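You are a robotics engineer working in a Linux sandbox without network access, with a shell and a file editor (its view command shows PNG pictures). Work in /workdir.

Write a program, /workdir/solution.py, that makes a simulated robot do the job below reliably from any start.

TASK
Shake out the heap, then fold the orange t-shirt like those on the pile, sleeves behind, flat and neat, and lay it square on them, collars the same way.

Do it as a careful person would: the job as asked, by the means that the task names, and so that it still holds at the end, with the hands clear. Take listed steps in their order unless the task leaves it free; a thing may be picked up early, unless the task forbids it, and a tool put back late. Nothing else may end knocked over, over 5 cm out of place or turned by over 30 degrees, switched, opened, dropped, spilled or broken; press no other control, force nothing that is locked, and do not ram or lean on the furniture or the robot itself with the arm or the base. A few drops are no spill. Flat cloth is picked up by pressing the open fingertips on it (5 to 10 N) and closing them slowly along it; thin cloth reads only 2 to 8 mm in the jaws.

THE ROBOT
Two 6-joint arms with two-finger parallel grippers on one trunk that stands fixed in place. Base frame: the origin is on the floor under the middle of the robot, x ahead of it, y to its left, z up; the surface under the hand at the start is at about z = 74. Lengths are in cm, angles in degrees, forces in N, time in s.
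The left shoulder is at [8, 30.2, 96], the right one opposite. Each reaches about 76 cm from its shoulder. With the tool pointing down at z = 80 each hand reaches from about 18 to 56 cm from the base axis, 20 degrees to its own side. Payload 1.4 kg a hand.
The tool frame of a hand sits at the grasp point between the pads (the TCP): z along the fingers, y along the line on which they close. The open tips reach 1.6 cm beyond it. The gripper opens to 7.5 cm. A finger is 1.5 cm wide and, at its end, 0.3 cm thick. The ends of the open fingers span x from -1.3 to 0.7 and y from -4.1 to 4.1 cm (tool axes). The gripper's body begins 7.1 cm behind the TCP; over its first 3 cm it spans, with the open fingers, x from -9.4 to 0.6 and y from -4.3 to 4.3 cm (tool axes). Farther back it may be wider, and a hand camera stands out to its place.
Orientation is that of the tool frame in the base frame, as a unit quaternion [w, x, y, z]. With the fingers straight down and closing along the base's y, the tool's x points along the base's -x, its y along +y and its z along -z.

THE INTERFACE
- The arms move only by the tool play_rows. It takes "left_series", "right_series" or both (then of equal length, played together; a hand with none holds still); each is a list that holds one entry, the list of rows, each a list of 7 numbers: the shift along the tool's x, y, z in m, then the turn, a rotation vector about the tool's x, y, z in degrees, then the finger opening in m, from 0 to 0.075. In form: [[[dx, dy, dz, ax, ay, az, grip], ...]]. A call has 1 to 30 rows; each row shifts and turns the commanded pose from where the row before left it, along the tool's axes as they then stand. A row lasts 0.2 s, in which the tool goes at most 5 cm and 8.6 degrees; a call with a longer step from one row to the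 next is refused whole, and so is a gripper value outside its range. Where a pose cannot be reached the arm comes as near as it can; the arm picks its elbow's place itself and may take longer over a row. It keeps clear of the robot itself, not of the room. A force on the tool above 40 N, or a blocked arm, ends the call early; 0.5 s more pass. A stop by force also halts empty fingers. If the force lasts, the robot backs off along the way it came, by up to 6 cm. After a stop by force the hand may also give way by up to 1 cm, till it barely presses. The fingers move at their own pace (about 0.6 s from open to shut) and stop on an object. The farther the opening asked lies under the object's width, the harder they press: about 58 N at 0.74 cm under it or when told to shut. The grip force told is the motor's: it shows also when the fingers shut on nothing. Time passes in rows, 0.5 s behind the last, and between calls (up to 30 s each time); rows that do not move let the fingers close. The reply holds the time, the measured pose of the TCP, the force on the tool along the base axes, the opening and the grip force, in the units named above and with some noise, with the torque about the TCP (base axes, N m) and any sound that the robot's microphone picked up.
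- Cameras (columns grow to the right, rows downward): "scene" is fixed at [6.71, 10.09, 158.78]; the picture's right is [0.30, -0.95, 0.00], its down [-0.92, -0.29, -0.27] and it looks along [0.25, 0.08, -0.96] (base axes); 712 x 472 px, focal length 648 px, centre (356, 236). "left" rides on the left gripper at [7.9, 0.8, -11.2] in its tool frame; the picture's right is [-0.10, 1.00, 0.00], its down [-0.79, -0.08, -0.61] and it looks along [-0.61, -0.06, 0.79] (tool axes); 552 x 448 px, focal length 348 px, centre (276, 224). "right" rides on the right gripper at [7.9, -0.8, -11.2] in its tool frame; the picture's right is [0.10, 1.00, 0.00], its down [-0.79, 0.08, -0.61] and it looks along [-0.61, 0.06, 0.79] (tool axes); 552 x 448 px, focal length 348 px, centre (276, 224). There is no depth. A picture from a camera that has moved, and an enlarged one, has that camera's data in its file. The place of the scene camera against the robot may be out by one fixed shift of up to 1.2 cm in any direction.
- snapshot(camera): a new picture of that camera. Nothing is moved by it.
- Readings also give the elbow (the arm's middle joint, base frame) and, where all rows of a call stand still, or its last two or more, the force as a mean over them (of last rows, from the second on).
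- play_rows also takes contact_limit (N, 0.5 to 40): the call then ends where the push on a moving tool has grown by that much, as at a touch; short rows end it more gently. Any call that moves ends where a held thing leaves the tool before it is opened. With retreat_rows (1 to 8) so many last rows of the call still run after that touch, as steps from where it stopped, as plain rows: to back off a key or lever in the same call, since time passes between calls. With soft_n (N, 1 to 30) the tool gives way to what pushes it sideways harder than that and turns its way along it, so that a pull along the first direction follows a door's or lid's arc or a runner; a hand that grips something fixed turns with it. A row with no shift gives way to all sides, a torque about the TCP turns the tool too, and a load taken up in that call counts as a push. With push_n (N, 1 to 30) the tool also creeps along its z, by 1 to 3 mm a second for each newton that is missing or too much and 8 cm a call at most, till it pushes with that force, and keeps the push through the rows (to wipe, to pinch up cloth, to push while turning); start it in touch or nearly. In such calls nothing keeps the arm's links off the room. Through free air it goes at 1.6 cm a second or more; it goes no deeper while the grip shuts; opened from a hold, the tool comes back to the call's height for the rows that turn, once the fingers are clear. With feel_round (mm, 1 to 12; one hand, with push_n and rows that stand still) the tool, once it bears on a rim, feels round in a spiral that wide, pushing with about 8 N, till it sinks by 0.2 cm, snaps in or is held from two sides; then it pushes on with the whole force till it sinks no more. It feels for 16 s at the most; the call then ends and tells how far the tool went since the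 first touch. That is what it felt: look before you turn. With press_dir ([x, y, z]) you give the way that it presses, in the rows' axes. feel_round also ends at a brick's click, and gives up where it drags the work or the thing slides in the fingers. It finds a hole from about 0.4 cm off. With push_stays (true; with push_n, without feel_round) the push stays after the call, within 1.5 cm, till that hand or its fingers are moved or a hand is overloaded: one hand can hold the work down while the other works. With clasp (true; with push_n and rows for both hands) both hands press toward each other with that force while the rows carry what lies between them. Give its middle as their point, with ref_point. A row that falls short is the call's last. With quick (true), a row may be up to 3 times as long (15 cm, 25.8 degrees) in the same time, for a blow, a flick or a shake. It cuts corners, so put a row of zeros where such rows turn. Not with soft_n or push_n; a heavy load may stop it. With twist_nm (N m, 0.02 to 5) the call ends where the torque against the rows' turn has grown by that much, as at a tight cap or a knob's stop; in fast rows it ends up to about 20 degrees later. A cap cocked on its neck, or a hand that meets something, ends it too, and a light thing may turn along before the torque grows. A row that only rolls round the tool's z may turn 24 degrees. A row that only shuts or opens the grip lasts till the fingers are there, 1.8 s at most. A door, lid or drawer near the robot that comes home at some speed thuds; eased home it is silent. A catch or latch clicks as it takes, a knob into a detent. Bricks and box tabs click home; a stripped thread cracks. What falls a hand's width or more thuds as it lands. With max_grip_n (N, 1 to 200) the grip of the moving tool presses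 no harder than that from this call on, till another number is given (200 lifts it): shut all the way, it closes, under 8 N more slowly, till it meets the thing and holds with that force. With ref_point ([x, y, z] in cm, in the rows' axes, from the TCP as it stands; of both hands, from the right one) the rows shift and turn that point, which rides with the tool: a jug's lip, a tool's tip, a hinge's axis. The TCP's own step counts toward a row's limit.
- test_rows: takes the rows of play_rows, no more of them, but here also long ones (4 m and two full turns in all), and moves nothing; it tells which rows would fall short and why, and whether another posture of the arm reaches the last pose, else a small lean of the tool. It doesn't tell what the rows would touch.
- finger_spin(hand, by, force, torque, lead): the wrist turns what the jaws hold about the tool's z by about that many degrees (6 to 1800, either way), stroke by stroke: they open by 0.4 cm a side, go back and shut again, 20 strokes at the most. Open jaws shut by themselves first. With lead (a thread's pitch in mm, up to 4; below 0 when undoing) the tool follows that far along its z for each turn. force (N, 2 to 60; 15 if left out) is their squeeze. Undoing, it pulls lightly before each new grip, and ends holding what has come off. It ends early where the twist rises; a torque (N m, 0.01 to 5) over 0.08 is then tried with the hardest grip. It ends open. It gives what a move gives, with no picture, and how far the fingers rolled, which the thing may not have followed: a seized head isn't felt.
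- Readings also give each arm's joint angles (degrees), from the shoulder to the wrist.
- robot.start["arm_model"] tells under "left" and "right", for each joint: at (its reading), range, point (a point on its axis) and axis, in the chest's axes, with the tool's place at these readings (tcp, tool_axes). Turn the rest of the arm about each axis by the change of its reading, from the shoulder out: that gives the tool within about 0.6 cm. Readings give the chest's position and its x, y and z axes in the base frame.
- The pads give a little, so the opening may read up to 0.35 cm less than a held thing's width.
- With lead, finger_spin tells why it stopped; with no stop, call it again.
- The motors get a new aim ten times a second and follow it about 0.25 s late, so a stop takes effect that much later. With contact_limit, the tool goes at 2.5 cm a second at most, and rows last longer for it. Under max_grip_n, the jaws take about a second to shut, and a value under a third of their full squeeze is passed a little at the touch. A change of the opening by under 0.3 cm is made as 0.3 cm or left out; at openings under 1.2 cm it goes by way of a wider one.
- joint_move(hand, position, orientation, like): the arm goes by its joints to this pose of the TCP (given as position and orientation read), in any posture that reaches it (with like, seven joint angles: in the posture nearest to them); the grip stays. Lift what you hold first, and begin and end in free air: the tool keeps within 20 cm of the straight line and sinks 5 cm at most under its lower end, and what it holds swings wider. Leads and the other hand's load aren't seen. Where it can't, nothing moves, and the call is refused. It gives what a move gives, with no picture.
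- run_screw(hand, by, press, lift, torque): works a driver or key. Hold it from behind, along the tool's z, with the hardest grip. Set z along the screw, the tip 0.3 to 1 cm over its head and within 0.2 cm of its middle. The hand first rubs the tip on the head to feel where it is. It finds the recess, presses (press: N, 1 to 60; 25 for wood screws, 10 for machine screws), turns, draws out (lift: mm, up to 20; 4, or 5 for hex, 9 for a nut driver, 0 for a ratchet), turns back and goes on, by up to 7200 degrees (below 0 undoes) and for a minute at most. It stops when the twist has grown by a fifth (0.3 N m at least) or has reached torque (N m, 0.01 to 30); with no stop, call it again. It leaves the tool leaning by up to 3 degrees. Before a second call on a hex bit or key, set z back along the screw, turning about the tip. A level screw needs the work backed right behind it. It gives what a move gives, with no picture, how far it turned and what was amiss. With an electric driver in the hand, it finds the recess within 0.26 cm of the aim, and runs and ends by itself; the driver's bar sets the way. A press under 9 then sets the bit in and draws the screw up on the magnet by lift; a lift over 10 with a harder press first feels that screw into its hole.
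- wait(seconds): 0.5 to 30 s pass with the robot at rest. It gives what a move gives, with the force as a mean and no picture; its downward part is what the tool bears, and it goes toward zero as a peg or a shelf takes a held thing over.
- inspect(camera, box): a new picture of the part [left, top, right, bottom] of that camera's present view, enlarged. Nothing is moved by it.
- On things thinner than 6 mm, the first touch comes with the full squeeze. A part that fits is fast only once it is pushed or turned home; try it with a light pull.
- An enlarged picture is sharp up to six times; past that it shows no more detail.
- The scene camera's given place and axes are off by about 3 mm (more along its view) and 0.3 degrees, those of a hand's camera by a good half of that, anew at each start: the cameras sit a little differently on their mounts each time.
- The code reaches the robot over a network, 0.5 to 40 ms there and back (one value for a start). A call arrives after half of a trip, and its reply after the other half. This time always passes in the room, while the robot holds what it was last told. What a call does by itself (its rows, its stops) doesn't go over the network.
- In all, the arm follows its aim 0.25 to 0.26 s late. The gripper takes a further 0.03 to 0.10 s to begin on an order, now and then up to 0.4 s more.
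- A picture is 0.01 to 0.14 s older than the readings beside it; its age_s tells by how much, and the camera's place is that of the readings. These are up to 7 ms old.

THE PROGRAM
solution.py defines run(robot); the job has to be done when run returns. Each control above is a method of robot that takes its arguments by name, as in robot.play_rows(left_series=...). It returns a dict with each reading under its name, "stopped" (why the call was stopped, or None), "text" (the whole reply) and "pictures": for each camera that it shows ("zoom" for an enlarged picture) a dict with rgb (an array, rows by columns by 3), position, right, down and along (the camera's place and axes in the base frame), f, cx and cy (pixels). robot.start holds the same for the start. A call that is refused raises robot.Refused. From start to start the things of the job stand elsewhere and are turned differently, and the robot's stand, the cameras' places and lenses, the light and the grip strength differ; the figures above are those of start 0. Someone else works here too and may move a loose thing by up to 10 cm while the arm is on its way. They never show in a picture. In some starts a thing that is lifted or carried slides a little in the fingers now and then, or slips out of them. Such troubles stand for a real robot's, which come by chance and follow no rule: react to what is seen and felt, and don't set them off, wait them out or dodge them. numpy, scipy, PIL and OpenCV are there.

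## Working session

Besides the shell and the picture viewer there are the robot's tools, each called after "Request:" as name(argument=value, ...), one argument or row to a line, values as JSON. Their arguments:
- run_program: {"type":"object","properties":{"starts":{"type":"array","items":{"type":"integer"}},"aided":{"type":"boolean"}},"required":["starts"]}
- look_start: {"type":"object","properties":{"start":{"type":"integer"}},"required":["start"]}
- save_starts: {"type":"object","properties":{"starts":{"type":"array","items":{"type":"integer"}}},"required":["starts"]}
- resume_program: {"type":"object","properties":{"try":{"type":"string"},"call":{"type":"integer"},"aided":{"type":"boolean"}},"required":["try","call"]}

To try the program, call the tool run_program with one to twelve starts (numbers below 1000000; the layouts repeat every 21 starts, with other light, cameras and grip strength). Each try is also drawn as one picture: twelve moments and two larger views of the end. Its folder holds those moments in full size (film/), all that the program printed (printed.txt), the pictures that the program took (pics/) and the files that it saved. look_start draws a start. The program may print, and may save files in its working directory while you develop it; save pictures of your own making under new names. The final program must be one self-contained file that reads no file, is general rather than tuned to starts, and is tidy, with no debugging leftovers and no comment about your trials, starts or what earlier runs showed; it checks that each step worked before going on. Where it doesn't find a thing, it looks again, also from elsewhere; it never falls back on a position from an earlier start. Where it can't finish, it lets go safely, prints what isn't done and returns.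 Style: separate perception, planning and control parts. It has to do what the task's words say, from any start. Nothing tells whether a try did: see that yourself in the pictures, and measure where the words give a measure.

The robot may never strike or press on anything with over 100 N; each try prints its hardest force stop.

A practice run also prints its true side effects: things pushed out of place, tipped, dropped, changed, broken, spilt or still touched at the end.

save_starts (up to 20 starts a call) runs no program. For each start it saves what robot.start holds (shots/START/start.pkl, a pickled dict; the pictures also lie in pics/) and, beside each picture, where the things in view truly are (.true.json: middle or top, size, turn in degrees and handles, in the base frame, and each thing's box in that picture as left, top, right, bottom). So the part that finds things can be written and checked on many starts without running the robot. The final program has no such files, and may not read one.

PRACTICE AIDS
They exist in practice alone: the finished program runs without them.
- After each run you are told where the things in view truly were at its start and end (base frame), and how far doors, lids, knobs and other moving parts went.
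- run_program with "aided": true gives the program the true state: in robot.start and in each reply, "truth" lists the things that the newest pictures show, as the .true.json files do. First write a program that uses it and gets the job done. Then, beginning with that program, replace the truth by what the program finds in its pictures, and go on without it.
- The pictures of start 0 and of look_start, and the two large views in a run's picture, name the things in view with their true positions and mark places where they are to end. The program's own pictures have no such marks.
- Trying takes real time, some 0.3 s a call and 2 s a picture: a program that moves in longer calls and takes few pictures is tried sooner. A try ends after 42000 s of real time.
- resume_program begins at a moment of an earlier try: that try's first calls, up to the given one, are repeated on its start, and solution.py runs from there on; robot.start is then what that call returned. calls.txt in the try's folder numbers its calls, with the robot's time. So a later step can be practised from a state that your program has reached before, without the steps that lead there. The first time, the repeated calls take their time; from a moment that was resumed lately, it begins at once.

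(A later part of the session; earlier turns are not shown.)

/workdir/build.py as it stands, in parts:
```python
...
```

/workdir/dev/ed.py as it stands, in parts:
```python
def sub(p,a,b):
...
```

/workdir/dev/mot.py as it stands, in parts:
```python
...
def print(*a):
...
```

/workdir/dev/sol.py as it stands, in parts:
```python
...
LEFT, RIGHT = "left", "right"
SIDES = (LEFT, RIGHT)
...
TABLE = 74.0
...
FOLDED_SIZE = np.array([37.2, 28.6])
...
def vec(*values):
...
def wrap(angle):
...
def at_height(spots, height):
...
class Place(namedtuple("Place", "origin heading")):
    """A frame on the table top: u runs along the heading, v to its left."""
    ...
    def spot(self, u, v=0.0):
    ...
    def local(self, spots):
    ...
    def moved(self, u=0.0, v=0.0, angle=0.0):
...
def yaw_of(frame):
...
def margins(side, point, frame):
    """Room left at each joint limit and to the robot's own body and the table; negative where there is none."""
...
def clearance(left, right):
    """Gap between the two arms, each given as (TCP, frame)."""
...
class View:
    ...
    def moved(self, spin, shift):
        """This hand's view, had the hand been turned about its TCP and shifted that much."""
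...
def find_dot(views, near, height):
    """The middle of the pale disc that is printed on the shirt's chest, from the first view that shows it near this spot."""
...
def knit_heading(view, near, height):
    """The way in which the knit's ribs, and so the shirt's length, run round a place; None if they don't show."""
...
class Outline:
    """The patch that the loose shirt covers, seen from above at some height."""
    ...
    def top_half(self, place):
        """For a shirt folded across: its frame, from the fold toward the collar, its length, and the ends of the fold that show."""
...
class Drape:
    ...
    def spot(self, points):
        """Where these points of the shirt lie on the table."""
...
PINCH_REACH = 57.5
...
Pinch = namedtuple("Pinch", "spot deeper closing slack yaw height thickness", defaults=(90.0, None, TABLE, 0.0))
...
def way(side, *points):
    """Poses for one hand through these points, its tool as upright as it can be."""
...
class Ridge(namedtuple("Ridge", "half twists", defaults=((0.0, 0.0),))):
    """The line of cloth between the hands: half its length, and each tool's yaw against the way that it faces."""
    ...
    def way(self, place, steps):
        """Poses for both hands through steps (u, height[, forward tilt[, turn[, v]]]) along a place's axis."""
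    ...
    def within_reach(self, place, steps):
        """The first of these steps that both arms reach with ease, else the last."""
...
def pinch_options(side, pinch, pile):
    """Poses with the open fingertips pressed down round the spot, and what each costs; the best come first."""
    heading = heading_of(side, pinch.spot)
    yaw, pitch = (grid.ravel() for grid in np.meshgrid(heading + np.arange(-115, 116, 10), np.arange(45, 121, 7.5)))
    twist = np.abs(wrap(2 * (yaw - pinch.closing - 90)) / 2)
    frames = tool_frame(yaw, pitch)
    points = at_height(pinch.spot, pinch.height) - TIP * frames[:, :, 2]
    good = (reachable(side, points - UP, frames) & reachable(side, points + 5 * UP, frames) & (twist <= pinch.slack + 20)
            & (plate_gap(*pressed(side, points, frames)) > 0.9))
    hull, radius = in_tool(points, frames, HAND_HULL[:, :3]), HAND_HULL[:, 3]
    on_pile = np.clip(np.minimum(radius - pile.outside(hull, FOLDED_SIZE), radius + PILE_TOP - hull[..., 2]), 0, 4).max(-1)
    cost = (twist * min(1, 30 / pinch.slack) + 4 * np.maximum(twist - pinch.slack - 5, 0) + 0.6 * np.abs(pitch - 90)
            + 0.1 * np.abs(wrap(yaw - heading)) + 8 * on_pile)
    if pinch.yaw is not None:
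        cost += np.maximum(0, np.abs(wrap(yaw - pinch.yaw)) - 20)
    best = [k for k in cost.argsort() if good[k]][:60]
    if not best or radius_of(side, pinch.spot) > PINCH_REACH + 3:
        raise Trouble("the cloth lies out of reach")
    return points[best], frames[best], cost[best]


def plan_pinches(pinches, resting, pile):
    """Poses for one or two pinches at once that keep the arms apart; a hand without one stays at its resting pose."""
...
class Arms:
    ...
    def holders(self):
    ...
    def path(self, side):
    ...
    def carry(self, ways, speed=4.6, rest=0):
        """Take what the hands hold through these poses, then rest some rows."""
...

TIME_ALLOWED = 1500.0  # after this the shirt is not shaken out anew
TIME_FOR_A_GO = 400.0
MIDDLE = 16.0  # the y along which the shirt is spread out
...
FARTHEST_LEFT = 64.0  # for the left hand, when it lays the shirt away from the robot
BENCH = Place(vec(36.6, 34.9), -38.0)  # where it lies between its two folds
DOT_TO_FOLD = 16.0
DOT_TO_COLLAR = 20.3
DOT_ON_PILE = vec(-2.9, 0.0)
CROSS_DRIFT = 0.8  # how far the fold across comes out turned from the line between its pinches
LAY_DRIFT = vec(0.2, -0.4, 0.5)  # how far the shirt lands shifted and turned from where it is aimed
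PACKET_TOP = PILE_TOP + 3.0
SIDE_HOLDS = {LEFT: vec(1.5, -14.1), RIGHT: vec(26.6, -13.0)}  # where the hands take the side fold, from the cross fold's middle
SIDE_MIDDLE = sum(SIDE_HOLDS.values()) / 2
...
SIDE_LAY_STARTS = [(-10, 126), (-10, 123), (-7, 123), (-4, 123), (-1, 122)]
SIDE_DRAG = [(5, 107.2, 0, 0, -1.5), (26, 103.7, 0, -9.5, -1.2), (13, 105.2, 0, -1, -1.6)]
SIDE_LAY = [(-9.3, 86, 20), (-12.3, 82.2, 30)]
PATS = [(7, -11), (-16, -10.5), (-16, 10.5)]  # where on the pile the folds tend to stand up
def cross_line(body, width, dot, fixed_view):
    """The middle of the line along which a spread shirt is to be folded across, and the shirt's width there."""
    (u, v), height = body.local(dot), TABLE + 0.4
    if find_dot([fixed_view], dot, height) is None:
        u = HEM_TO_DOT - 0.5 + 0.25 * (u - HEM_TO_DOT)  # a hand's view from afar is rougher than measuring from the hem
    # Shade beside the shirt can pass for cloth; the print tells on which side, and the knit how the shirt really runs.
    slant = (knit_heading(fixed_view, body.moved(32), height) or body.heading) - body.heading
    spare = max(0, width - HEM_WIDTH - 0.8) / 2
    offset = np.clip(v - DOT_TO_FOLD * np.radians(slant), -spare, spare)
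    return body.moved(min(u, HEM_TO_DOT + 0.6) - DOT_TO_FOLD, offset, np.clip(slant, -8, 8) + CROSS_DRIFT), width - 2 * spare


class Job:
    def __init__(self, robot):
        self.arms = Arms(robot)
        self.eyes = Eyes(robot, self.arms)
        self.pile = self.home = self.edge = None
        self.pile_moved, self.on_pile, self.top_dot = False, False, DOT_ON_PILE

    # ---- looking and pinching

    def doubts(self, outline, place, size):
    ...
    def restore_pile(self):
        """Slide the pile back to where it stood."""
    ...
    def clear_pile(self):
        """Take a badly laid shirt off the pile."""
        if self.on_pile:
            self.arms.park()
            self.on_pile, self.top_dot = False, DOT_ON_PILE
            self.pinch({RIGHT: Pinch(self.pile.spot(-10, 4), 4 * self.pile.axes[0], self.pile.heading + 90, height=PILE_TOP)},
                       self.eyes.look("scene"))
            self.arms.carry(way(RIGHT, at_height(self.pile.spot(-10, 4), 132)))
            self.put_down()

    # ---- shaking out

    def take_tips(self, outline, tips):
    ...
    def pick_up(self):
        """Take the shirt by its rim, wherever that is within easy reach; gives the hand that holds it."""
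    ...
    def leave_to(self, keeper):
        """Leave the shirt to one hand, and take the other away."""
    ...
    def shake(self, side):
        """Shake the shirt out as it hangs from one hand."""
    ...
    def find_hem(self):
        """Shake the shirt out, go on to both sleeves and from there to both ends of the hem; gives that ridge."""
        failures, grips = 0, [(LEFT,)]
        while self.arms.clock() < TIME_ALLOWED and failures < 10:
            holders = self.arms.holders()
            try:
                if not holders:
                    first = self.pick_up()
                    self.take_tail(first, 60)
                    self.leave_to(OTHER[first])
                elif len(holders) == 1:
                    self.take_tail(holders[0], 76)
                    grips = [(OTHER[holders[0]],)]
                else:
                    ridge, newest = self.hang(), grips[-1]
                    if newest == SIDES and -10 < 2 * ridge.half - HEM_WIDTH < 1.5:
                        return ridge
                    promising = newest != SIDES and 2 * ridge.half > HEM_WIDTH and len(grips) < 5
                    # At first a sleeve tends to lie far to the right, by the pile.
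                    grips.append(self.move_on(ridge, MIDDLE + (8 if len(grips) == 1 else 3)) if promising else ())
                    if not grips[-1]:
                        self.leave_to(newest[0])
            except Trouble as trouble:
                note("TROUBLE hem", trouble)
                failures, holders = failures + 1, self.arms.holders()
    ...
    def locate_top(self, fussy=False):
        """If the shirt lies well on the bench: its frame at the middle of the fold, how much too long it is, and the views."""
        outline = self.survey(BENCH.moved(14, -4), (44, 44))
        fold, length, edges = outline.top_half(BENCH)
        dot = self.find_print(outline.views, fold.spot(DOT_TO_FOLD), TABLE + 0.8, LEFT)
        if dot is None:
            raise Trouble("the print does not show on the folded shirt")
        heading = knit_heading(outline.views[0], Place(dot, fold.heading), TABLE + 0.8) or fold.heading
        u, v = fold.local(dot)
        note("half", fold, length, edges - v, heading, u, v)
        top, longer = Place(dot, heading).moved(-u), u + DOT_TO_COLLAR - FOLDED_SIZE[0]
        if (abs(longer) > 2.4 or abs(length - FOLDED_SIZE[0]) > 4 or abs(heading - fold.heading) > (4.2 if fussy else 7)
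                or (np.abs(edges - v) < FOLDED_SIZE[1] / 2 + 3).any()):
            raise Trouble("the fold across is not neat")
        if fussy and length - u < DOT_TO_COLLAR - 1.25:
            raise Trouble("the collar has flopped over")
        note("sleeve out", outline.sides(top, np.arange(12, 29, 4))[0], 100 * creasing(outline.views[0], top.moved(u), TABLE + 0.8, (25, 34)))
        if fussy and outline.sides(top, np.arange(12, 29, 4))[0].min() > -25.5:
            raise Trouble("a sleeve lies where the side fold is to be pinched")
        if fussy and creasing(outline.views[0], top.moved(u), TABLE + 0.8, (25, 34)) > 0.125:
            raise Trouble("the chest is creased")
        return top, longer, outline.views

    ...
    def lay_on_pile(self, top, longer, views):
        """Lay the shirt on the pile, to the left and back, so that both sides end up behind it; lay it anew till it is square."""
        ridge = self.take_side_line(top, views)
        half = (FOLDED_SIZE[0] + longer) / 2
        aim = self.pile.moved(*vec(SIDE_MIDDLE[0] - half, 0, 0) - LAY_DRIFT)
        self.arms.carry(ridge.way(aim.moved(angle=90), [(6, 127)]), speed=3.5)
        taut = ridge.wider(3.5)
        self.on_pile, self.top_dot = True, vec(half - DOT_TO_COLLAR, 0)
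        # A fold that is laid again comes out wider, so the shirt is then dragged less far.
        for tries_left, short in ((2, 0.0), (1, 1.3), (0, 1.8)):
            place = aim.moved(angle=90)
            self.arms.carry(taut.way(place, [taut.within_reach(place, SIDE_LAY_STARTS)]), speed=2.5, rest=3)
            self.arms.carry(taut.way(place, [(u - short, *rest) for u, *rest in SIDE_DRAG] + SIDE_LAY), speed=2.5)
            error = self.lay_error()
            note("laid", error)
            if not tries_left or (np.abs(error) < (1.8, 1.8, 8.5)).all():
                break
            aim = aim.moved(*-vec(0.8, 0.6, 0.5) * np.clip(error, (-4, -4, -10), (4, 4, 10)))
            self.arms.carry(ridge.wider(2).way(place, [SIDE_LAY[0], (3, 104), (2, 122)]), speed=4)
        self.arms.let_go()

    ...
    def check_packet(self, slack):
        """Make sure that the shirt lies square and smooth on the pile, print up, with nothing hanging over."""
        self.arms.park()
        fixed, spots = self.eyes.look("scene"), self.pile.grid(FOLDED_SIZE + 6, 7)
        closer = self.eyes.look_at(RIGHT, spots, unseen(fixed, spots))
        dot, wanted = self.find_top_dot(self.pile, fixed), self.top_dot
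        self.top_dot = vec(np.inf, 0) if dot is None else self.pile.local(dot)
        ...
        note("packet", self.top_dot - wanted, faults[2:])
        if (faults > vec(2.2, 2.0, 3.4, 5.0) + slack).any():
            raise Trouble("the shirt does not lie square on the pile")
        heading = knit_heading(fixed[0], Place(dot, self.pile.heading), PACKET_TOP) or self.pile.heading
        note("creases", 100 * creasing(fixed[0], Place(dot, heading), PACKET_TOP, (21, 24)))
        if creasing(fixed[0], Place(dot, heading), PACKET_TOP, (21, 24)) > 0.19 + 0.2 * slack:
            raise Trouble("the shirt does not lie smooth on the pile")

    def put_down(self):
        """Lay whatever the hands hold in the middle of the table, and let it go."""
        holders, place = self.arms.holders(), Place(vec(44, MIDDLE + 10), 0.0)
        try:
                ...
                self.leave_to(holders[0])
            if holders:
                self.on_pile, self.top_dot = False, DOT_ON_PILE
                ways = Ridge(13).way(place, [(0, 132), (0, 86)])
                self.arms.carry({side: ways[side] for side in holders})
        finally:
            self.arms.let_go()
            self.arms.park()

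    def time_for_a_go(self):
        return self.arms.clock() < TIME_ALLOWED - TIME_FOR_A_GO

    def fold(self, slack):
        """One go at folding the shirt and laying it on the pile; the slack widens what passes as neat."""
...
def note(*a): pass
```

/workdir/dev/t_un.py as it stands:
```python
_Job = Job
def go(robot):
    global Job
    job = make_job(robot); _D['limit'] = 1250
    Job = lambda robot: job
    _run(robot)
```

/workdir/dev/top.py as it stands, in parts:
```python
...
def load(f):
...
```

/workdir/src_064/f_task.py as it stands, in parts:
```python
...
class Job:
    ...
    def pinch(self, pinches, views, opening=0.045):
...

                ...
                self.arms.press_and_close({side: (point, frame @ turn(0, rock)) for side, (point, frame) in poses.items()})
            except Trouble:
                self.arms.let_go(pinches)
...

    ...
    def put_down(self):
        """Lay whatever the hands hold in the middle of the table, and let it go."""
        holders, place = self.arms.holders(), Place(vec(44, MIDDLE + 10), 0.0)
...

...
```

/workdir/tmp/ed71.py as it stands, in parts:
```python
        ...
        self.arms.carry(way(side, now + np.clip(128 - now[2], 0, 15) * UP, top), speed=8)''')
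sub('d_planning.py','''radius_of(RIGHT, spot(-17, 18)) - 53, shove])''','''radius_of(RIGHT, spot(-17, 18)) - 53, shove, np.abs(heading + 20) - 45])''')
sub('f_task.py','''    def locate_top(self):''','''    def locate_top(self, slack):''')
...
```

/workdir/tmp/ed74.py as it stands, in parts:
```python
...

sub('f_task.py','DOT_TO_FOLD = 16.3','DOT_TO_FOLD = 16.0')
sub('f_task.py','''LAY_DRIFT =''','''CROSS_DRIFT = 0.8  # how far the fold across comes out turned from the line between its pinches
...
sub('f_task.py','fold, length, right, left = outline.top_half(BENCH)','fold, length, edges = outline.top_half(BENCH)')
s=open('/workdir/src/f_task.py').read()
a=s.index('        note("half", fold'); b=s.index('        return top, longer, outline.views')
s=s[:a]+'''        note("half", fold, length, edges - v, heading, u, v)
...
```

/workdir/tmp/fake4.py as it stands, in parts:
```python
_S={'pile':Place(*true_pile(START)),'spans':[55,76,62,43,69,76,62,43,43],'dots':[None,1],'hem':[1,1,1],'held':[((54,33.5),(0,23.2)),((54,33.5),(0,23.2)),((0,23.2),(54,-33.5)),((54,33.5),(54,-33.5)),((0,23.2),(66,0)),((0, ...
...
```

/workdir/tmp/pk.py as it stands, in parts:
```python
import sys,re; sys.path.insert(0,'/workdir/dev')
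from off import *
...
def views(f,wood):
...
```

```bash
cd /workdir; cat > tmp/ed80.py <<'E'
import sys; sys.path.insert(0,'/workdir/dev')
from ed import sub
T='f_task.py'
sub(T,"TIME_ALLOWED = 1500.0","TIME_ALLOWED = 1600.0")
sub(T,"TIME_FOR_A_GO = 400.0","TIME_FOR_A_GO = 500.0")
sub(T,"BENCH = Place(vec(36.6, 34.9), -38.0)  # where it lies between its two folds\n","BENCH = Place(vec(36.3, 34.5), -38.0)  # where it lies between its two folds\nASIDE = vec(40, 26)  # where it is put down, clear of the pile\n")
sub(T,"DOT_TO_FOLD = 16.0","DOT_TO_FOLD = 15.4")
sub(T,"CROSS_DRIFT = 0.8  # how far the fold across comes out turned from the line between its pinches\n","")
sub(T,"np.clip(slant, -8, 8) + CROSS_DRIFT)","np.clip(slant, -8, 8))")
sub(T,"LAY_DRIFT = vec(0.2, -0.4, 0.5)  # how far the shirt lands shifted and turned from where it is aimed\n","")
sub(T,"class Job:\n",'''def lay_drift(pile):
    """How far the shirt lands shifted and turned from where it is aimed; at full stretch the left arm falls short."""
    return vec(0.2, np.interp(pile.origin[0], (43, 55), (-0.6, 0.3)), 0.5)


class Job:
''')
sub(T,"0, 0) - LAY_DRIFT)","0, 0) - lay_drift(self.pile))")
sub(T,"{LEFT: vec(1.5, -14.1), RIGHT: vec(26.6, -13.0)}","{LEFT: vec(1.5, -13.2), RIGHT: vec(26.9, -12.2)}")
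sub(T,"[(5, 107.2, 0, 0, -1.5), (26, 103.7, 0, -9.5, -1.2), (13, 105.2, 0, -1, -1.6)]","[(4.5, 106.7, 0, 0, -1.5), (25.1, 103.2, 0, -9.5, -1.2), (12.6, 104.7, 0, -1, -1.6)]")
sub(T,"[(-9.3, 86, 20), (-12.3, 82.2, 30)]","[(-8.45, 86, 20), (-11.45, 82.2, 30)]")
sub(T,"if (abs(longer) > 2.4 or abs(length - FOLDED_SIZE[0]) > 4 or abs(heading - fold.heading) > (4.2 if fussy else 7)\n                or (np.abs(edges - v)",
      "if (abs(longer + 0.5) > (1.4 if fussy else 2.3) or abs(heading - fold.heading) > (3.7 if fussy else 7)\n                or abs(length - FOLDED_SIZE[0]) > 4 or (np.abs(edges - v)")
sub(T,"vec(2.2, 2.0, 3.4, 5.0)","vec(2.2, 2.0, 2.3, 3.0)")
sub(T,"> 0.19 + 0.2 * slack","> 0.165 + 0.12 * slack")
sub(T,"holders, place = self.arms.holders(), Place(vec(44, MIDDLE + 10), 0.0)","holders = self.arms.holders()")
sub(T,'''            if len(holders) == 1:
                self.leave_to(holders[0])
            if holders:
                self.on_pile, self.top_dot = False, DOT_ON_PILE
                ways = Ridge(13).way(place, [(0, 132), (0, 86)])
                self.arms.carry({side: ways[side] for side in holders})
''','''            if holders:
                self.on_pile, self.top_dot = False, DOT_ON_PILE
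            if len(holders) == 1:
                self.leave_to(holders[0])
                self.arms.carry(way(holders[0], at_height(ASIDE, 130), at_height(ASIDE, 86)))
            elif holders:
                self.arms.carry(Ridge(13).way(Place(ASIDE, 0.0), [(4, 132), (4, 86)]))
''')
sub(T,'''        self.put_down()
        self.clear_pile()
        self.restore_pile()
''','''        self.make_room()
''')
sub(T,'''    def time_for_a_go(self):''','''    def make_room(self):
        """Get the shirt off the pile and the pile back in its place; if that fails, move the shirt out of the way and push again."""
        self.put_down()
        self.clear_pile()
        self.restore_pile()
        if self.pile_moved and self.pile.origin[1] > self.home.origin[1] + 5:
            self.shake(self.pick_up())
            self.put_down()
            self.restore_pile()

    def time_for_a_go(self):''')
P='d_planning.py'
sub(P,"np.meshgrid(heading + np.arange(-115, 116, 10), np.arange(45, 121, 7.5)))","np.meshgrid(heading + np.arange(-115, 116, 5), 90 + 6.8 * np.arange(-6, 5)))")
sub(P,"if good[k]][:60]","if good[k]][:120]")
sub(P,"> PINCH_REACH + 3:","> PINCH_REACH + 3.8:")
E
python3 tmp/ed80.py; grep -n -E "LAY_DRIFT|CROSS_DRIFT" src/*.py dev/*.py | grep -v dev/sol.py; cp dev/sol.py tmp/old_sol.py; python3 build.py
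cat > tmp/cmp.py <<'E'
import sys; sys.path.insert(0,'/workdir/tmp')
from pk import *
import old_sol, sol
for p in pickle.load(open('/workdir/tmp/pk.pkl','rb')):
    pile=Place(*p['pile']); b=views(p['before'],p['wood'])
    try:
        o=Outline(b,pile); fold,length,edges=o.top_half(BENCH); dot=find_dot(b,fold.spot(16),TABLE+.8)
        h=knit_heading(b[0],Place(dot,fold.heading),TABLE+.8); top0=Place(dot,h).moved(-fold.local(dot)[0])
    except Exception: continue
    line=p['run'][-3:]
    for M,top in ((old_sol,top0),(sol,top0.moved(0,-.5))):
        t=time.time()
        pin={side:M.Pinch(top.spot(*M.SIDE_HOLDS[side]),0,top.heading+c,s,top.heading) for side,c,s in ((LEFT,90,25),(RIGHT,100,8))}
        try: ps=M.plan_pinches(pin,None,pile)
        except M.Trouble as e: line+=' | '+str(e); continue
        t=time.time()-t
        line+=' | '+' '.join('%s yaw%+3.0f lean%3.0f'%(s[0],yaw_of(f)-top.heading,np.degrees(np.arccos(-f[2,2]))) for s,(q,f) in ps.items())+' gap%4.1f %.1fs'%(clearance(ps[LEFT],ps[RIGHT]),t)
        r=M.Ridge(12.3+1.75,tuple(wrap(yaw_of(ps[s][1])-top.heading-90) for s in SIDES))
        place=pile.moved(*vec(M.SIDE_MIDDLE[0]-18.5,0,0)-(M.LAY_DRIFT if M is old_sol else M.lay_drift(pile))).moved(angle=90)
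        st=r.within_reach(place,M.SIDE_LAY_STARTS); w=r.way(place,M.SIDE_DRAG+M.SIDE_LAY)
        line+=' start%4d m%4.1f lean%3.0f'%(st[0],min(margins(s,*q).min() for s in SIDES for q in w[s]),np.degrees(np.arccos(-w[LEFT][-1][1][2,2])))
    print(line)
E
python3 tmp/cmp.py
```

```text
152 | l yaw-31 lean 15 r yaw+19 lean 38 gap 3.8 0.0s start -10 m 2.0 lean 31 | l yaw-20 lean  7 r yaw+19 lean 34 gap 3.2 0.1s start -10 m 2.2 lean 29
154 | l yaw-21 lean  8 r yaw+18 lean 38 gap 3.4 0.0s start -10 m 2.5 lean 21 | l yaw-25 lean  7 r yaw+23 lean 34 gap 3.5 0.0s start -10 m 2.0 lean 21
155 | l yaw+18 lean  8 r yaw+30 lean 23 gap 4.0 0.0s start -10 m 1.9 lean 21 | l yaw-21 lean  0 r yaw+24 lean 27 gap 3.0 0.1s start -10 m 3.1 lean 26
157 | l yaw-20 lean  8 r yaw+27 lean 38 gap 3.3 0.0s start -10 m 3.0 lean 31 | l yaw-24 lean 14 r yaw+22 lean 41 gap 4.6 0.0s start -10 m 2.4 lean 31
158 | l yaw-25 lean  8 r yaw+24 lean 38 gap 3.8 0.0s start -10 m 2.7 lean 25 | l yaw-24 lean 14 r yaw+24 lean 41 gap 4.8 0.0s start -10 m 2.1 lean 28
161 | l yaw -3 lean  8 r yaw+34 lean 38 gap 3.9 0.0s start -10 m 3.0 lean 22 | l yaw-17 lean 14 r yaw+24 lean 41 gap 4.7 0.0s start -10 m 2.1 lean 21
162 | l yaw-20 lean  8 r yaw+19 lean 38 gap 3.3 0.0s start -10 m 2.9 lean 26 | l yaw-24 lean 14 r yaw+19 lean 41 gap 4.3 0.0s start -10 m 2.1 lean 26
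163 | l yaw-23 lean  8 r yaw+26 lean 38 gap 3.6 0.0s start -10 m 2.5 lean 25 | l yaw-22 lean 14 r yaw+21 lean 41 gap 4.6 0.0s start -10 m 2.5 lean 25
164 | l yaw -4 lean  8 r yaw+33 lean 38 gap 3.5 0.0s start -10 m 1.9 lean 26 | l yaw -8 lean 14 r yaw+28 lean 41 gap 4.6 0.0s start -10 m 2.1 lean 26
165 | l yaw-16 lean  8 r yaw+30 lean 38 gap 3.3 0.0s start -10 m 2.0 lean 28 | l yaw-21 lean 14 r yaw+20 lean 41 gap 4.3 0.0s start -10 m 2.2 lean 28
166 | l yaw-22 lean 15 r yaw+18 lean 38 gap 4.4 0.0s start -10 m 3.0 lean 30 | l yaw-21 lean 14 r yaw+17 lean 41 gap 4.4 0.1s start -10 m 2.1 lean 31
169 | l yaw-22 lean  8 r yaw+26 lean 38 gap 3.5 0.0s start -10 m 2.3 lean 25 | l yaw-21 lean 14 r yaw+21 lean 41 gap 4.6 0.0s start -10 m 2.2 lean 25
171 | l yaw-20 lean  8 r yaw+27 lean 38 gap 3.4 0.0s start -10 m 2.6 lean 29 | l yaw-19 lean 14 r yaw+22 lean 41 gap 4.6 0.0s start -10 m 3.1 lean 29
172 | l yaw-19 lean 15 r yaw+28 lean 38 gap 4.9 0.0s start -10 m 2.1 lean 32 | l yaw-13 lean 14 r yaw+23 lean 41 gap 4.4 0.0s start -10 m 2.0 lean 32
173 | l yaw-11 lean  8 r yaw+35 lean 38 gap 3.9 0.0s start -10 m 3.3 lean 25 | l yaw +0 lean  7 r yaw+29 lean 41 gap 3.0 0.0s start -10 m 2.4 lean 21
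175 | l yaw-23 lean  8 r yaw+26 lean 38 gap 3.5 0.0s start -10 m 2.2 lean 26 | l yaw-22 lean 14 r yaw+21 lean 41 gap 4.6 0.0s start -10 m 2.8 lean 25
175 | l yaw-19 lean  8 r yaw+29 lean 30 gap 3.3 0.0s start -10 m 2.2 lean 26 | l yaw-23 lean 14 r yaw+19 lean 41 gap 4.3 0.0s start -10 m 2.2 lean 25
177 | l yaw-19 lean  8 r yaw+19 lean 38 gap 3.2 0.0s start -10 m 2.0 lean 40 | l yaw-18 lean 14 r yaw+19 lean 41 gap 4.3 0.0s start -10 m 2.1 lean 40
178 | l yaw-23 lean  8 r yaw+27 lean 30 gap 3.6 0.0s start -10 m 2.0 lean 34 | l yaw-22 lean 14 r yaw+16 lean 41 gap 4.5 0.0s start -10 m 2.6 lean 34
179 | l yaw-15 lean 15 r yaw+24 lean 38 gap 4.2 0.0s start -10 m 1.9 lean 26 | l yaw-14 lean 14 r yaw+19 lean 41 gap 4.3 0.0s start -10 m 2.9 lean 26
181 | l yaw-24 lean  8 r yaw+24 lean 38 gap 3.7 0.0s start -10 m 2.1 lean 21 | l yaw-14 lean 14 r yaw+19 lean 41 gap 4.3 0.0s start -10 m 2.0 lean 17
182 | l yaw-22 lean  8 r yaw+27 lean 30 gap 3.5 0.0s start -10 m 2.0 lean 21 | l yaw-26 lean 14 r yaw+22 lean 41 gap 4.5 0.0s start -10 m 2.3 lean 21
186 | l yaw-20 lean 15 r yaw+28 lean 38 gap 4.9 0.0s start -10 m 1.8 lean 25 | l yaw-14 lean 14 r yaw+22 lean 41 gap 4.4 0.0s start -10 m 2.5 lean 21
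187 | l yaw-24 lean  8 r yaw+26 lean 30 gap 3.7 0.0s start -10 m 2.0 lean 36 | l yaw-23 lean 14 r yaw+16 lean 41 gap 4.5 0.0s start -10 m 2.0 lean 26
```

```bash
cd /workdir; python3 - <<'E'
import sys; sys.path.insert(0,'/workdir/dev')
from ed import sub
sub('d_planning.py',"90 + 6.8 * np.arange(-6, 5)","np.arange(45, 121, 7.5)")
sub('f_task.py',"Lay whatever the hands hold in the middle of the table, and let it go.","Lay whatever the hands hold on the table, away from the pile, and let it go.")
sub('f_task.py',"; at full stretch the left arm falls short.",": more to the left, the farther the arms reach.")
E
python3 build.py; python3 tmp/cmp.py | cut -c1-4,80-; cat dev/dry.sh; cat tmp/fake4.py | head -80; python3 build.py dev dev/t_un.py; timeout 200 bash dev/dry.sh 3 /workdir/tmp/fake4.py | tail -30
```

```text
152 l yaw-20 lean  8 r yaw+19 lean 38 gap 3.4 0.0s start -10 m 2.2 lean 29
154 l yaw-20 lean  8 r yaw+23 lean 38 gap 3.3 0.0s start -10 m 2.1 lean 25
155 l yaw-26 lean  8 r yaw+24 lean 30 gap 3.4 0.0s start -10 m 2.6 lean 26
157 l yaw-19 lean  8 r yaw+27 lean 38 gap 3.5 0.0s start -10 m 2.1 lean 31
158 l yaw-19 lean  8 r yaw+24 lean 38 gap 3.3 0.0s start -10 m 2.1 lean 28
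161 l yaw -2 lean  8 r yaw+29 lean 38 gap 3.0 0.0s start -10 m 2.4 lean 17
162 l yaw-19 lean  8 r yaw+19 lean 38 gap 3.4 0.0s start -10 m 2.5 lean 26
163 l yaw-22 lean  8 r yaw+21 lean 38 gap 3.6 0.0s start -10 m 2.5 lean 25
164 l yaw +7 lean  8 r yaw+28 lean 38 gap 3.2 0.0s start -10 m 2.2 lean 24
165 l yaw-21 lean  8 r yaw+25 lean 38 gap 3.5 0.0s start -10 m 2.2 lean 28
166 l yaw-21 lean 15 r yaw+17 lean 38 gap 4.6 0.0s start -10 m 2.1 lean 31
169 l yaw-21 lean  8 r yaw+26 lean 38 gap 3.6 0.0s start -10 m 2.1 lean 25
171 l yaw-19 lean  8 r yaw+27 lean 38 gap 3.5 0.0s start -10 m 3.1 lean 29
172 l yaw-18 lean 15 r yaw+23 lean 38 gap 4.6 0.0s start -10 m 2.0 lean 32
173 l yaw +0 lean  8 r yaw+34 lean 38 gap 4.3 0.0s start -10 m 2.1 lean 22
175 l yaw-22 lean  8 r yaw+26 lean 38 gap 3.6 0.0s start -10 m 2.6 lean 25
175 l yaw-23 lean  8 r yaw+24 lean 38 gap 3.7 0.0s start -10 m 3.1 lean 25
177 l yaw-18 lean  8 r yaw+19 lean 38 gap 3.2 0.0s start -10 m 2.1 lean 40
178 l yaw-22 lean  8 r yaw+21 lean 38 gap 3.6 0.0s start -10 m 2.6 lean 34
179 l yaw-14 lean 15 r yaw+24 lean 38 gap 4.3 0.0s start -10 m 2.8 lean 26
181 l yaw-14 lean 15 r yaw+24 lean 38 gap 4.3 0.0s start -10 m 2.1 lean 17
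182 l yaw-21 lean  8 r yaw+22 lean 38 gap 3.4 0.0s start -10 m 2.3 lean 17
186 l yaw-14 lean 15 r yaw+22 lean 38 gap 4.2 0.0s start -10 m 2.5 lean 21
187 l yaw-23 lean  8 r yaw+21 lean 38 gap 3.7 0.0s start -10 m 2.0 lean 26
#!/bin/bash
mkdir -p /workdir/tmp/dry; cd /workdir/tmp/dry; rm -f log.txt; python3 /workdir/dev/mock.py "$@" 2>&1 | tail -8; grep -A12 CRASH log.txt; grep -E "WARN|TROUBLE" log.txt | head -12; grep ' t=' log.txt | tail -1 | cut -c1-60
_S={'pile':Place(*true_pile(START)),'spans':[55,76,62,43,69,76,62,43,43],'dots':[None,1],'hem':[1,1,1],'held':[((54,33.5),(0,23.2)),((54,33.5),(0,23.2)),((0,23.2),(54,-33.5)),((54,33.5),(54,-33.5)),((0,23.2),(66,0)),((0,23.2),(66,0)),((0,23.2),(54,-33.5)),((54,33.5),(54,-33.5)),((54,33.5),(54,-33.5))],'err':[vec(1.5,-2,4)]}
find_pile=lambda views,guess,search:(guess or _S['pile'],1.0)
hand_error=lambda *a:(vec(0,0,0),vec(1.2,-.8))
overhang=lambda *a:0
def _taut(self,ridge,place,h):
    r=Ridge(_S['spans'].pop(0)/2); self.carry(r.way(place,[(0,h)])); return r
Arms.tauten=_taut
class Outline:
    def __init__(s,views,pile,height=0):
        a=np.radians(np.arange(0,360,10)); s.rim=s.spots=vec(42,12)+12*np.stack([np.cos(a),np.sin(a)],1); s.by_table=np.ones(36,bool)&(START%2==1); s.views=views
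    def tip(s,d,near=None): return near if near is not None else vec(33,22 if len(_S['spans'])%2 else 8) if d[0]<-.9 else vec(34,0)+10*d*vec(0,1)*(d[1]>0)
    def inward(s,spot): return unit(vec(50,16)-spot) if abs(spot[1])>.1 else vec(0,1)
    def hem(s): return (vec(31,39),vec(32,-6)) if _S['hem'].pop(0) else None
    def body(s,place): return place,46.4
    def top_half(s,place): return place.moved(-2.5),36.5,vec(-23,23)
def find_dot(views,near,h):
    if _S['dots'] and _S['dots'].pop(0) is None: return None
    return near+vec(2.7,0)*(h<74.5)
knit_heading=lambda v,near,h: near.heading+(_S['err'].pop()[2] if h>80 and _S['err'] else 0)

def _drape(s,outline,top,span):
    l,r=map(np.array,_S['held'].pop(0)); s.held={LEFT:l,RIGHT:r}; s.top=top; s.by_shoulders=min(l[0],r[0])>36; note('drape',l,r,top)
Drape.__init__=_drape
read_print=lambda views,near:None
Outline.sides=lambda s,place,lines:np.array([[-27.]*len(lines),[27.]*len(lines)])
creasing=(lambda real:lambda *a:0.05+0*real(*a))(creasing)
#159 [travel<park<tidy_up] 0s t=261.6 | r [ 18.2 -53.  100. 
```

```bash
cd /workdir; python3 - <<'E'
import sys; sys.path.insert(0,'/workdir/dev')
from ed import sub
T='f_task.py'
sub(T,"ASIDE = vec(40, 26)  # where it is put down, clear of the pile\n","ASIDE = vec(40, 25)  # where it is put down, clear of the pile\nHIGHEST_ASIDE = {LEFT: 142.0, RIGHT: 126.0}\n")
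sub(T,"at_height(ASIDE, 130)","at_height(ASIDE, HIGHEST_ASIDE[holders[0]])")
sub(T,"            self.shake(self.pick_up())\n","            self.pick_up()\n")
s=open('/workdir/tmp/fake4.py').read()
s+='''
_S['spans']*=3; _S['held']=_S['held']*4; _S['hem']*=3
_o=[5]
overhang=lambda *a:_o.pop() if _o else 0
_rp=Job.restore_pile; _n=[1]
def _r(self):
    if self.pile_moved and _n: _n.pop(); note('TROUBLE (fake) no restore',self.pile,self.home); return
    _rp(self)
Job.restore_pile=_r
'''
open('/workdir/tmp/fake5.py','w').write(s)
E
python3 build.py dev dev/t_un.py; timeout 300 bash dev/dry.sh 3 /workdir/tmp/fake5.py | tail -30; grep -n -B3 -A22 "fake" tmp/dry/log.txt | cut -c1-150
```

```text
This go failed: the shirt does not lie square on the pile
   TROUBLE job the shirt does not lie square on the pile
   TROUBLE (fake) no restore (49.0,-16.9,-11.9) (49.6,-30.2,17.0)
#326 [travel<park<tidy_up] 0s t=549.5 | r [ 18.2 -53.  100. 
200-#146 [carry<put_down<clear_pile] 0s t=250.5 | r [40. 25. 86.] e[-0. -0.  0.] 0d F[ 0  0 -1] g0.3
201-#147 [let_go<put_down<clear_pile] 0s t=251.8 | l [ 17.6  51.9 107.3] e[ 0. -0. -0.] 0d F[0 0 1] g4.5 | r [37.5 21.  93.3] e[-0. -0.  0.] 0d F[ 0  
202-#148 [travel<park<put_down] 0s t=254.9 | l [ 18.2  53.  100. ] e[ 0. -0. -0.] 0d F[0 0 1] g4.5 | r [ 18.2 -53.  100. ] e[ 0. -0.  0.] 0d F[ 0  0 -
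203:   TROUBLE (fake) no restore (49.0,-16.9,-11.9) (49.6,-30.2,17.0)
204-#149 see scene
205-#150 [travel<hover<pinch] 0s t=258.2 | r [32.2 12.2 77.6] e[-0. -0.  0.] 0d F[ 0  0 -1] g4.5
206-#151 see right
207-   hover r [32.2 12.4] c11 yaw -262 lean 8 shift [ 1.2 -0.8]
208-#152 [press_and_close<pinch<take_tips] 0s t=261.9 | r [29.5 10.8 72.3] e[-0. -0.  0.] 0d F[ 0  0 -1] g0.3
209-#153 [let_go<leave_to<put_down] 0s t=263.2 | l [ 17.6  51.9 107.3] e[ 0. -0. -0.] 0d F[0 0 1] g4.5
210-#154 [travel<park<leave_to] 0s t=263.9 | l [ 18.2  53.  100. ] e[ 0. -0. -0.] 0d F[0 0 1] g4.5
211-#155 [carry<put_down<make_room] 0s t=269.0 | r [40. 25. 86.] e[-0. -0.  0.] 0d F[ 0  0 -1] g0.3
212-#156 [let_go<put_down<make_room] 0s t=270.3 | l [ 17.6  51.9 107.3] e[ 0. -0. -0.] 0d F[0 0 1] g4.5 | r [37.5 21.  93.3] e[-0. -0.  0.] 0d F[ 0  0
213-#157 [travel<park<put_down] 0s t=273.4 | l [ 18.2  53.  100. ] e[ 0. -0. -0.] 0d F[0 0 1] g4.5 | r [ 18.2 -53.  100. ] e[ 0. -0.  0.] 0d F[ 0  0 -
214-#158 see scene
215-#159 [travel<look_at<fit_pile] 0s t=275.9 | r [ 47.9 -32.1 109. ] e[ 0. -0.  0.] 0d F[ 0  0 -1] g0.0
216-#160 see right
217-   pile (49.0,-16.9,-11.9) 1.0
218-   top dot [-2.9 -0. ]
219-   push [-15.   15.5   0.   -1.   21. ] (49.6,-30.2,17.0) 0.0
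220-   push cost 6.68
221-#161 [travel<_feel_table<push_pile] 1s t=278.2 | r [38.   6.3 79.8] e[-0. -0.  0.] 0d F[ 0  0 -1] g0.0
222-#162 [_feel_table<push_pile<move_pile] 0s t=280.1 | r [37.4  5.6 74.1] e[-0. -0.  0.] 0d F[ 0  0 -1] g0.0
223-#163 [_feel_table<push_pile<move_pile] 0s t=281.2 | r [37.4  5.6 73.4] e[-0. -0.  0.] 0d F[ 0  0 -1] g0.0
224-#164 [_feel_table<push_pile<move_pile] 0s t=282.3 | r [37.4  5.6 72.7] e[-0. -0.  0.] 0d F[ 0  0 -1] g0.0
225-   sag -3.09
```

```bash
cd /workdir; python3 build.py; python3 build.py final; diff tmp/sol064.py solution.py; python3 -c "import ast;ast.parse(open('solution.py').read())"; grep -n "as trouble" solution.py
```

```text
896c896
<     yaw, pitch = (grid.ravel() for grid in np.meshgrid(heading + np.arange(-115, 116, 10), np.arange(45, 121, 7.5)))
---
>     yaw, pitch = (grid.ravel() for grid in np.meshgrid(heading + np.arange(-115, 116, 5), np.arange(45, 121, 7.5)))
908,909c908,909
<     best = [k for k in cost.argsort() if good[k]][:60]
<     if not best or radius_of(side, pinch.spot) > PINCH_REACH + 3:
---
>     best = [k for k in cost.argsort() if good[k]][:120]
>     if not best or radius_of(side, pinch.spot) > PINCH_REACH + 3.8:
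1292,1293c1292,1293
< TIME_ALLOWED = 1500.0  # after this the shirt is not shaken out anew
< TIME_FOR_A_GO = 400.0
---
> TIME_ALLOWED = 1600.0  # after this the shirt is not shaken out anew
> TIME_FOR_A_GO = 500.0
1297,1298c1297,1300
< BENCH = Place(vec(36.6, 34.9), -38.0)  # where it lies between its two folds
< DOT_TO_FOLD = 16.0
---
> BENCH = Place(vec(36.3, 34.5), -38.0)  # where it lies between its two folds
> ASIDE = vec(40, 25)  # where it is put down, clear of the pile
> HIGHEST_ASIDE = {LEFT: 142.0, RIGHT: 126.0}
> DOT_TO_FOLD = 15.4
1301,1302d1302
< CROSS_DRIFT = 0.8  # how far the fold across comes out turned from the line between its pinches
< LAY_DRIFT = vec(0.2, -0.4, 0.5)  # how far the shirt lands shifted and turned from where it is aimed
1304c1304
< SIDE_HOLDS = {LEFT: vec(1.5, -14.1), RIGHT: vec(26.6, -13.0)}  # where the hands take the side fold, from the cross fold's middle
---
> SIDE_HOLDS = {LEFT: vec(1.5, -13.2), RIGHT: vec(26.9, -12.2)}  # where the hands take the side fold, from the cross fold's middle
1311,1312c1311,1312
< SIDE_DRAG = [(5, 107.2, 0, 0, -1.5), (26, 103.7, 0, -9.5, -1.2), (13, 105.2, 0, -1, -1.6)]
< SIDE_LAY = [(-9.3, 86, 20), (-12.3, 82.2, 30)]
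---
> SIDE_DRAG = [(4.5, 106.7, 0, 0, -1.5), (25.1, 103.2, 0, -9.5, -1.2), (12.6, 104.7, 0, -1, -1.6)]
> SIDE_LAY = [(-8.45, 86, 20), (-11.45, 82.2, 30)]
1325c1325,1330
<     return body.moved(min(u, HEM_TO_DOT + 0.6) - DOT_TO_FOLD, offset, np.clip(slant, -8, 8) + CROSS_DRIFT), width - 2 * spare
---
>     return body.moved(min(u, HEM_TO_DOT + 0.6) - DOT_TO_FOLD, offset, np.clip(slant, -8, 8)), width - 2 * spare
> 
> 
> def lay_drift(pile):
>     """How far the shirt lands shifted and turned from where it is aimed: more to the left, the farther the arms reach."""
>     return vec(0.2, np.interp(pile.origin[0], (43, 55), (-0.6, 0.3)), 0.5)
1658,1659c1663,1664
<         if (abs(longer) > 2.4 or abs(length - FOLDED_SIZE[0]) > 4 or abs(heading - fold.heading) > (4.2 if fussy else 7)
<                 or (np.abs(edges - v) < FOLDED_SIZE[1] / 2 + 3).any()):
---
>         if (abs(longer + 0.5) > (1.4 if fussy else 2.3) or abs(heading - fold.heading) > (3.7 if fussy else 7)
>                 or abs(length - FOLDED_SIZE[0]) > 4 or (np.abs(edges - v) < FOLDED_SIZE[1] / 2 + 3).any()):
1692c1697
<         aim = self.pile.moved(*vec(SIDE_MIDDLE[0] - half, 0, 0) - LAY_DRIFT)
---
>         aim = self.pile.moved(*vec(SIDE_MIDDLE[0] - half, 0, 0) - lay_drift(self.pile))
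1723c1728
<         if (faults > vec(2.2, 2.0, 3.4, 5.0) + slack).any():
---
>         if (faults > vec(2.2, 2.0, 2.3, 3.0) + slack).any():
1726c1731
<         if creasing(fixed[0], Place(dot, heading), PACKET_TOP, (21, 24)) > 0.19 + 0.2 * slack:
---
>         if creasing(fixed[0], Place(dot, heading), PACKET_TOP, (21, 24)) > 0.165 + 0.12 * slack:
1730,1731c1735,1736
<         """Lay whatever the hands hold in the middle of the table, and let it go."""
<         holders, place = self.arms.holders(), Place(vec(44, MIDDLE + 10), 0.0)
---
>         """Lay whatever the hands hold on the table, away from the pile, and let it go."""
>         holders = self.arms.holders()
1733,1734d1737
<             if len(holders) == 1:
<                 self.leave_to(holders[0])
1737,1738c1740,1744
<                 ways = Ridge(13).way(place, [(0, 132), (0, 86)])
<                 self.arms.carry({side: ways[side] for side in holders})
---
>             if len(holders) == 1:
>                 self.leave_to(holders[0])
>                 self.arms.carry(way(holders[0], at_height(ASIDE, HIGHEST_ASIDE[holders[0]]), at_height(ASIDE, 86)))
>             elif holders:
>                 self.arms.carry(Ridge(13).way(Place(ASIDE, 0.0), [(4, 132), (4, 86)]))
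1742a1749,1758
>     def make_room(self):
>         """Get the shirt off the pile and the pile back in its place; if that fails, move the shirt out of the way and push again."""
>         self.put_down()
>         self.clear_pile()
>         self.restore_pile()
>         if self.pile_moved and self.pile.origin[1] > self.home.origin[1] + 5:
>             self.pick_up()
>             self.put_down()
>             self.restore_pile()
> 
1750,1752c1766
<         self.put_down()
<         self.clear_pile()
<         self.restore_pile()
---
>         self.make_room()
1449:            except Trouble as trouble:
1604:            except Trouble as trouble:
1635:            except Trouble as trouble:
1782:            except Trouble as trouble:
1794:        except (Trouble, ValueError, IndexError) as trouble:
```

```bash
cd /workdir; python3 - <<'E'
import re
p='/workdir/src/f_task.py'; L=open(p).read().split('\n')
for i,l in enumerate(L):
    if l=='            except Trouble as trouble:' and 'print(' not in L[i+1]:
        L[i]='            except Trouble:'
        for j in range(i+1,i+4):
            if '#DEV' in L[j] and 'trouble' in L[j]: L[j]=re.sub(r'\btrouble\b',"__import__('sys').exc_info()[1]",L[j])
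open(p,'w').write('\n'.join(L))
E
python3 build.py dev dev/t_un.py; timeout 300 bash dev/dry.sh 3 /workdir/tmp/fake5.py | tail -4; python3 build.py; python3 build.py final; grep -n "trouble\b" solution.py; python3 -m pyflakes solution.py 2>&1 | head; grep -c -E "DEV|note\(" solution.py; cp -r src src_066; cp solution.py tmp/sol066.py
```

```text
This go failed: the shirt does not lie square on the pile
   TROUBLE job the shirt does not lie square on the pile
   TROUBLE (fake) no restore (49.0,-16.9,-11.9) (49.6,-30.2,17.0)
#326 [travel<park<tidy_up] 0s t=549.5 | r [ 18.2 -53.  100. 
1782:            except Trouble as trouble:
1783:                print("While tidying up:", trouble)
1794:        except (Trouble, ValueError, IndexError) as trouble:
1795:            print("This go failed:", trouble)
python3.13: No module named pyflakes
0
```

Request:
run_program(
  starts=[222],
)

```text
start 222: the program ran to its end; ended at 5 s after 8 calls; force stops 0; side effects: none; picture: runs/066_start222/film.png
truly, at the start (base frame, cm): orange t-shirt middle [41.1, -19.1, 78.1], its own corners (two of the hem, then the upper outer ends) [[48.7, -25.0, 74.9], [38.9, -20.1, 74.1], [54.8, -17.7, 74.8], [41.9, -29.1, 74.1]], the middle of its top edge [36.0, -9.2, 74.4], 12% lying open; folded orange t-shirt middle [20.4, -62.9, 77.9], turned -152.0 degrees; folded orange t-shirt middle [20.6, -62.1, 76.0], turned -154.0 degrees; shirt board middle [20.5, -62.7, 74.5], turned -153.0 degrees
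truly, at the end (base frame, cm): orange t-shirt middle [41.1, -19.1, 78.1], its own corners (two of the hem, then the upper outer ends) [[48.7, -25.0, 74.9], [38.9, -20.1, 74.1], [54.8, -17.7, 74.8], [41.9, -29.1, 74.1]], the middle of its top edge [36.0, -9.2, 74.4], 12% lying open; folded orange t-shirt middle [20.4, -62.9, 77.9], turned -152.0 degrees; folded orange t-shirt middle [20.6, -62.1, 76.0], turned -154.0 degrees; shirt board middle [20.5, -62.7, 74.5], turned -153.0 degrees
This go failed: too little of the table lies within reach of both hands
This go failed: too little of the table lies within reach of both hands
This go failed: too little of the table lies within reach of both hands
This go failed: too little of the table lies within reach of both hands
This go failed: too little of the table lies within reach of both hands
Not done: the shirt does not lie neatly folded on the pile
```

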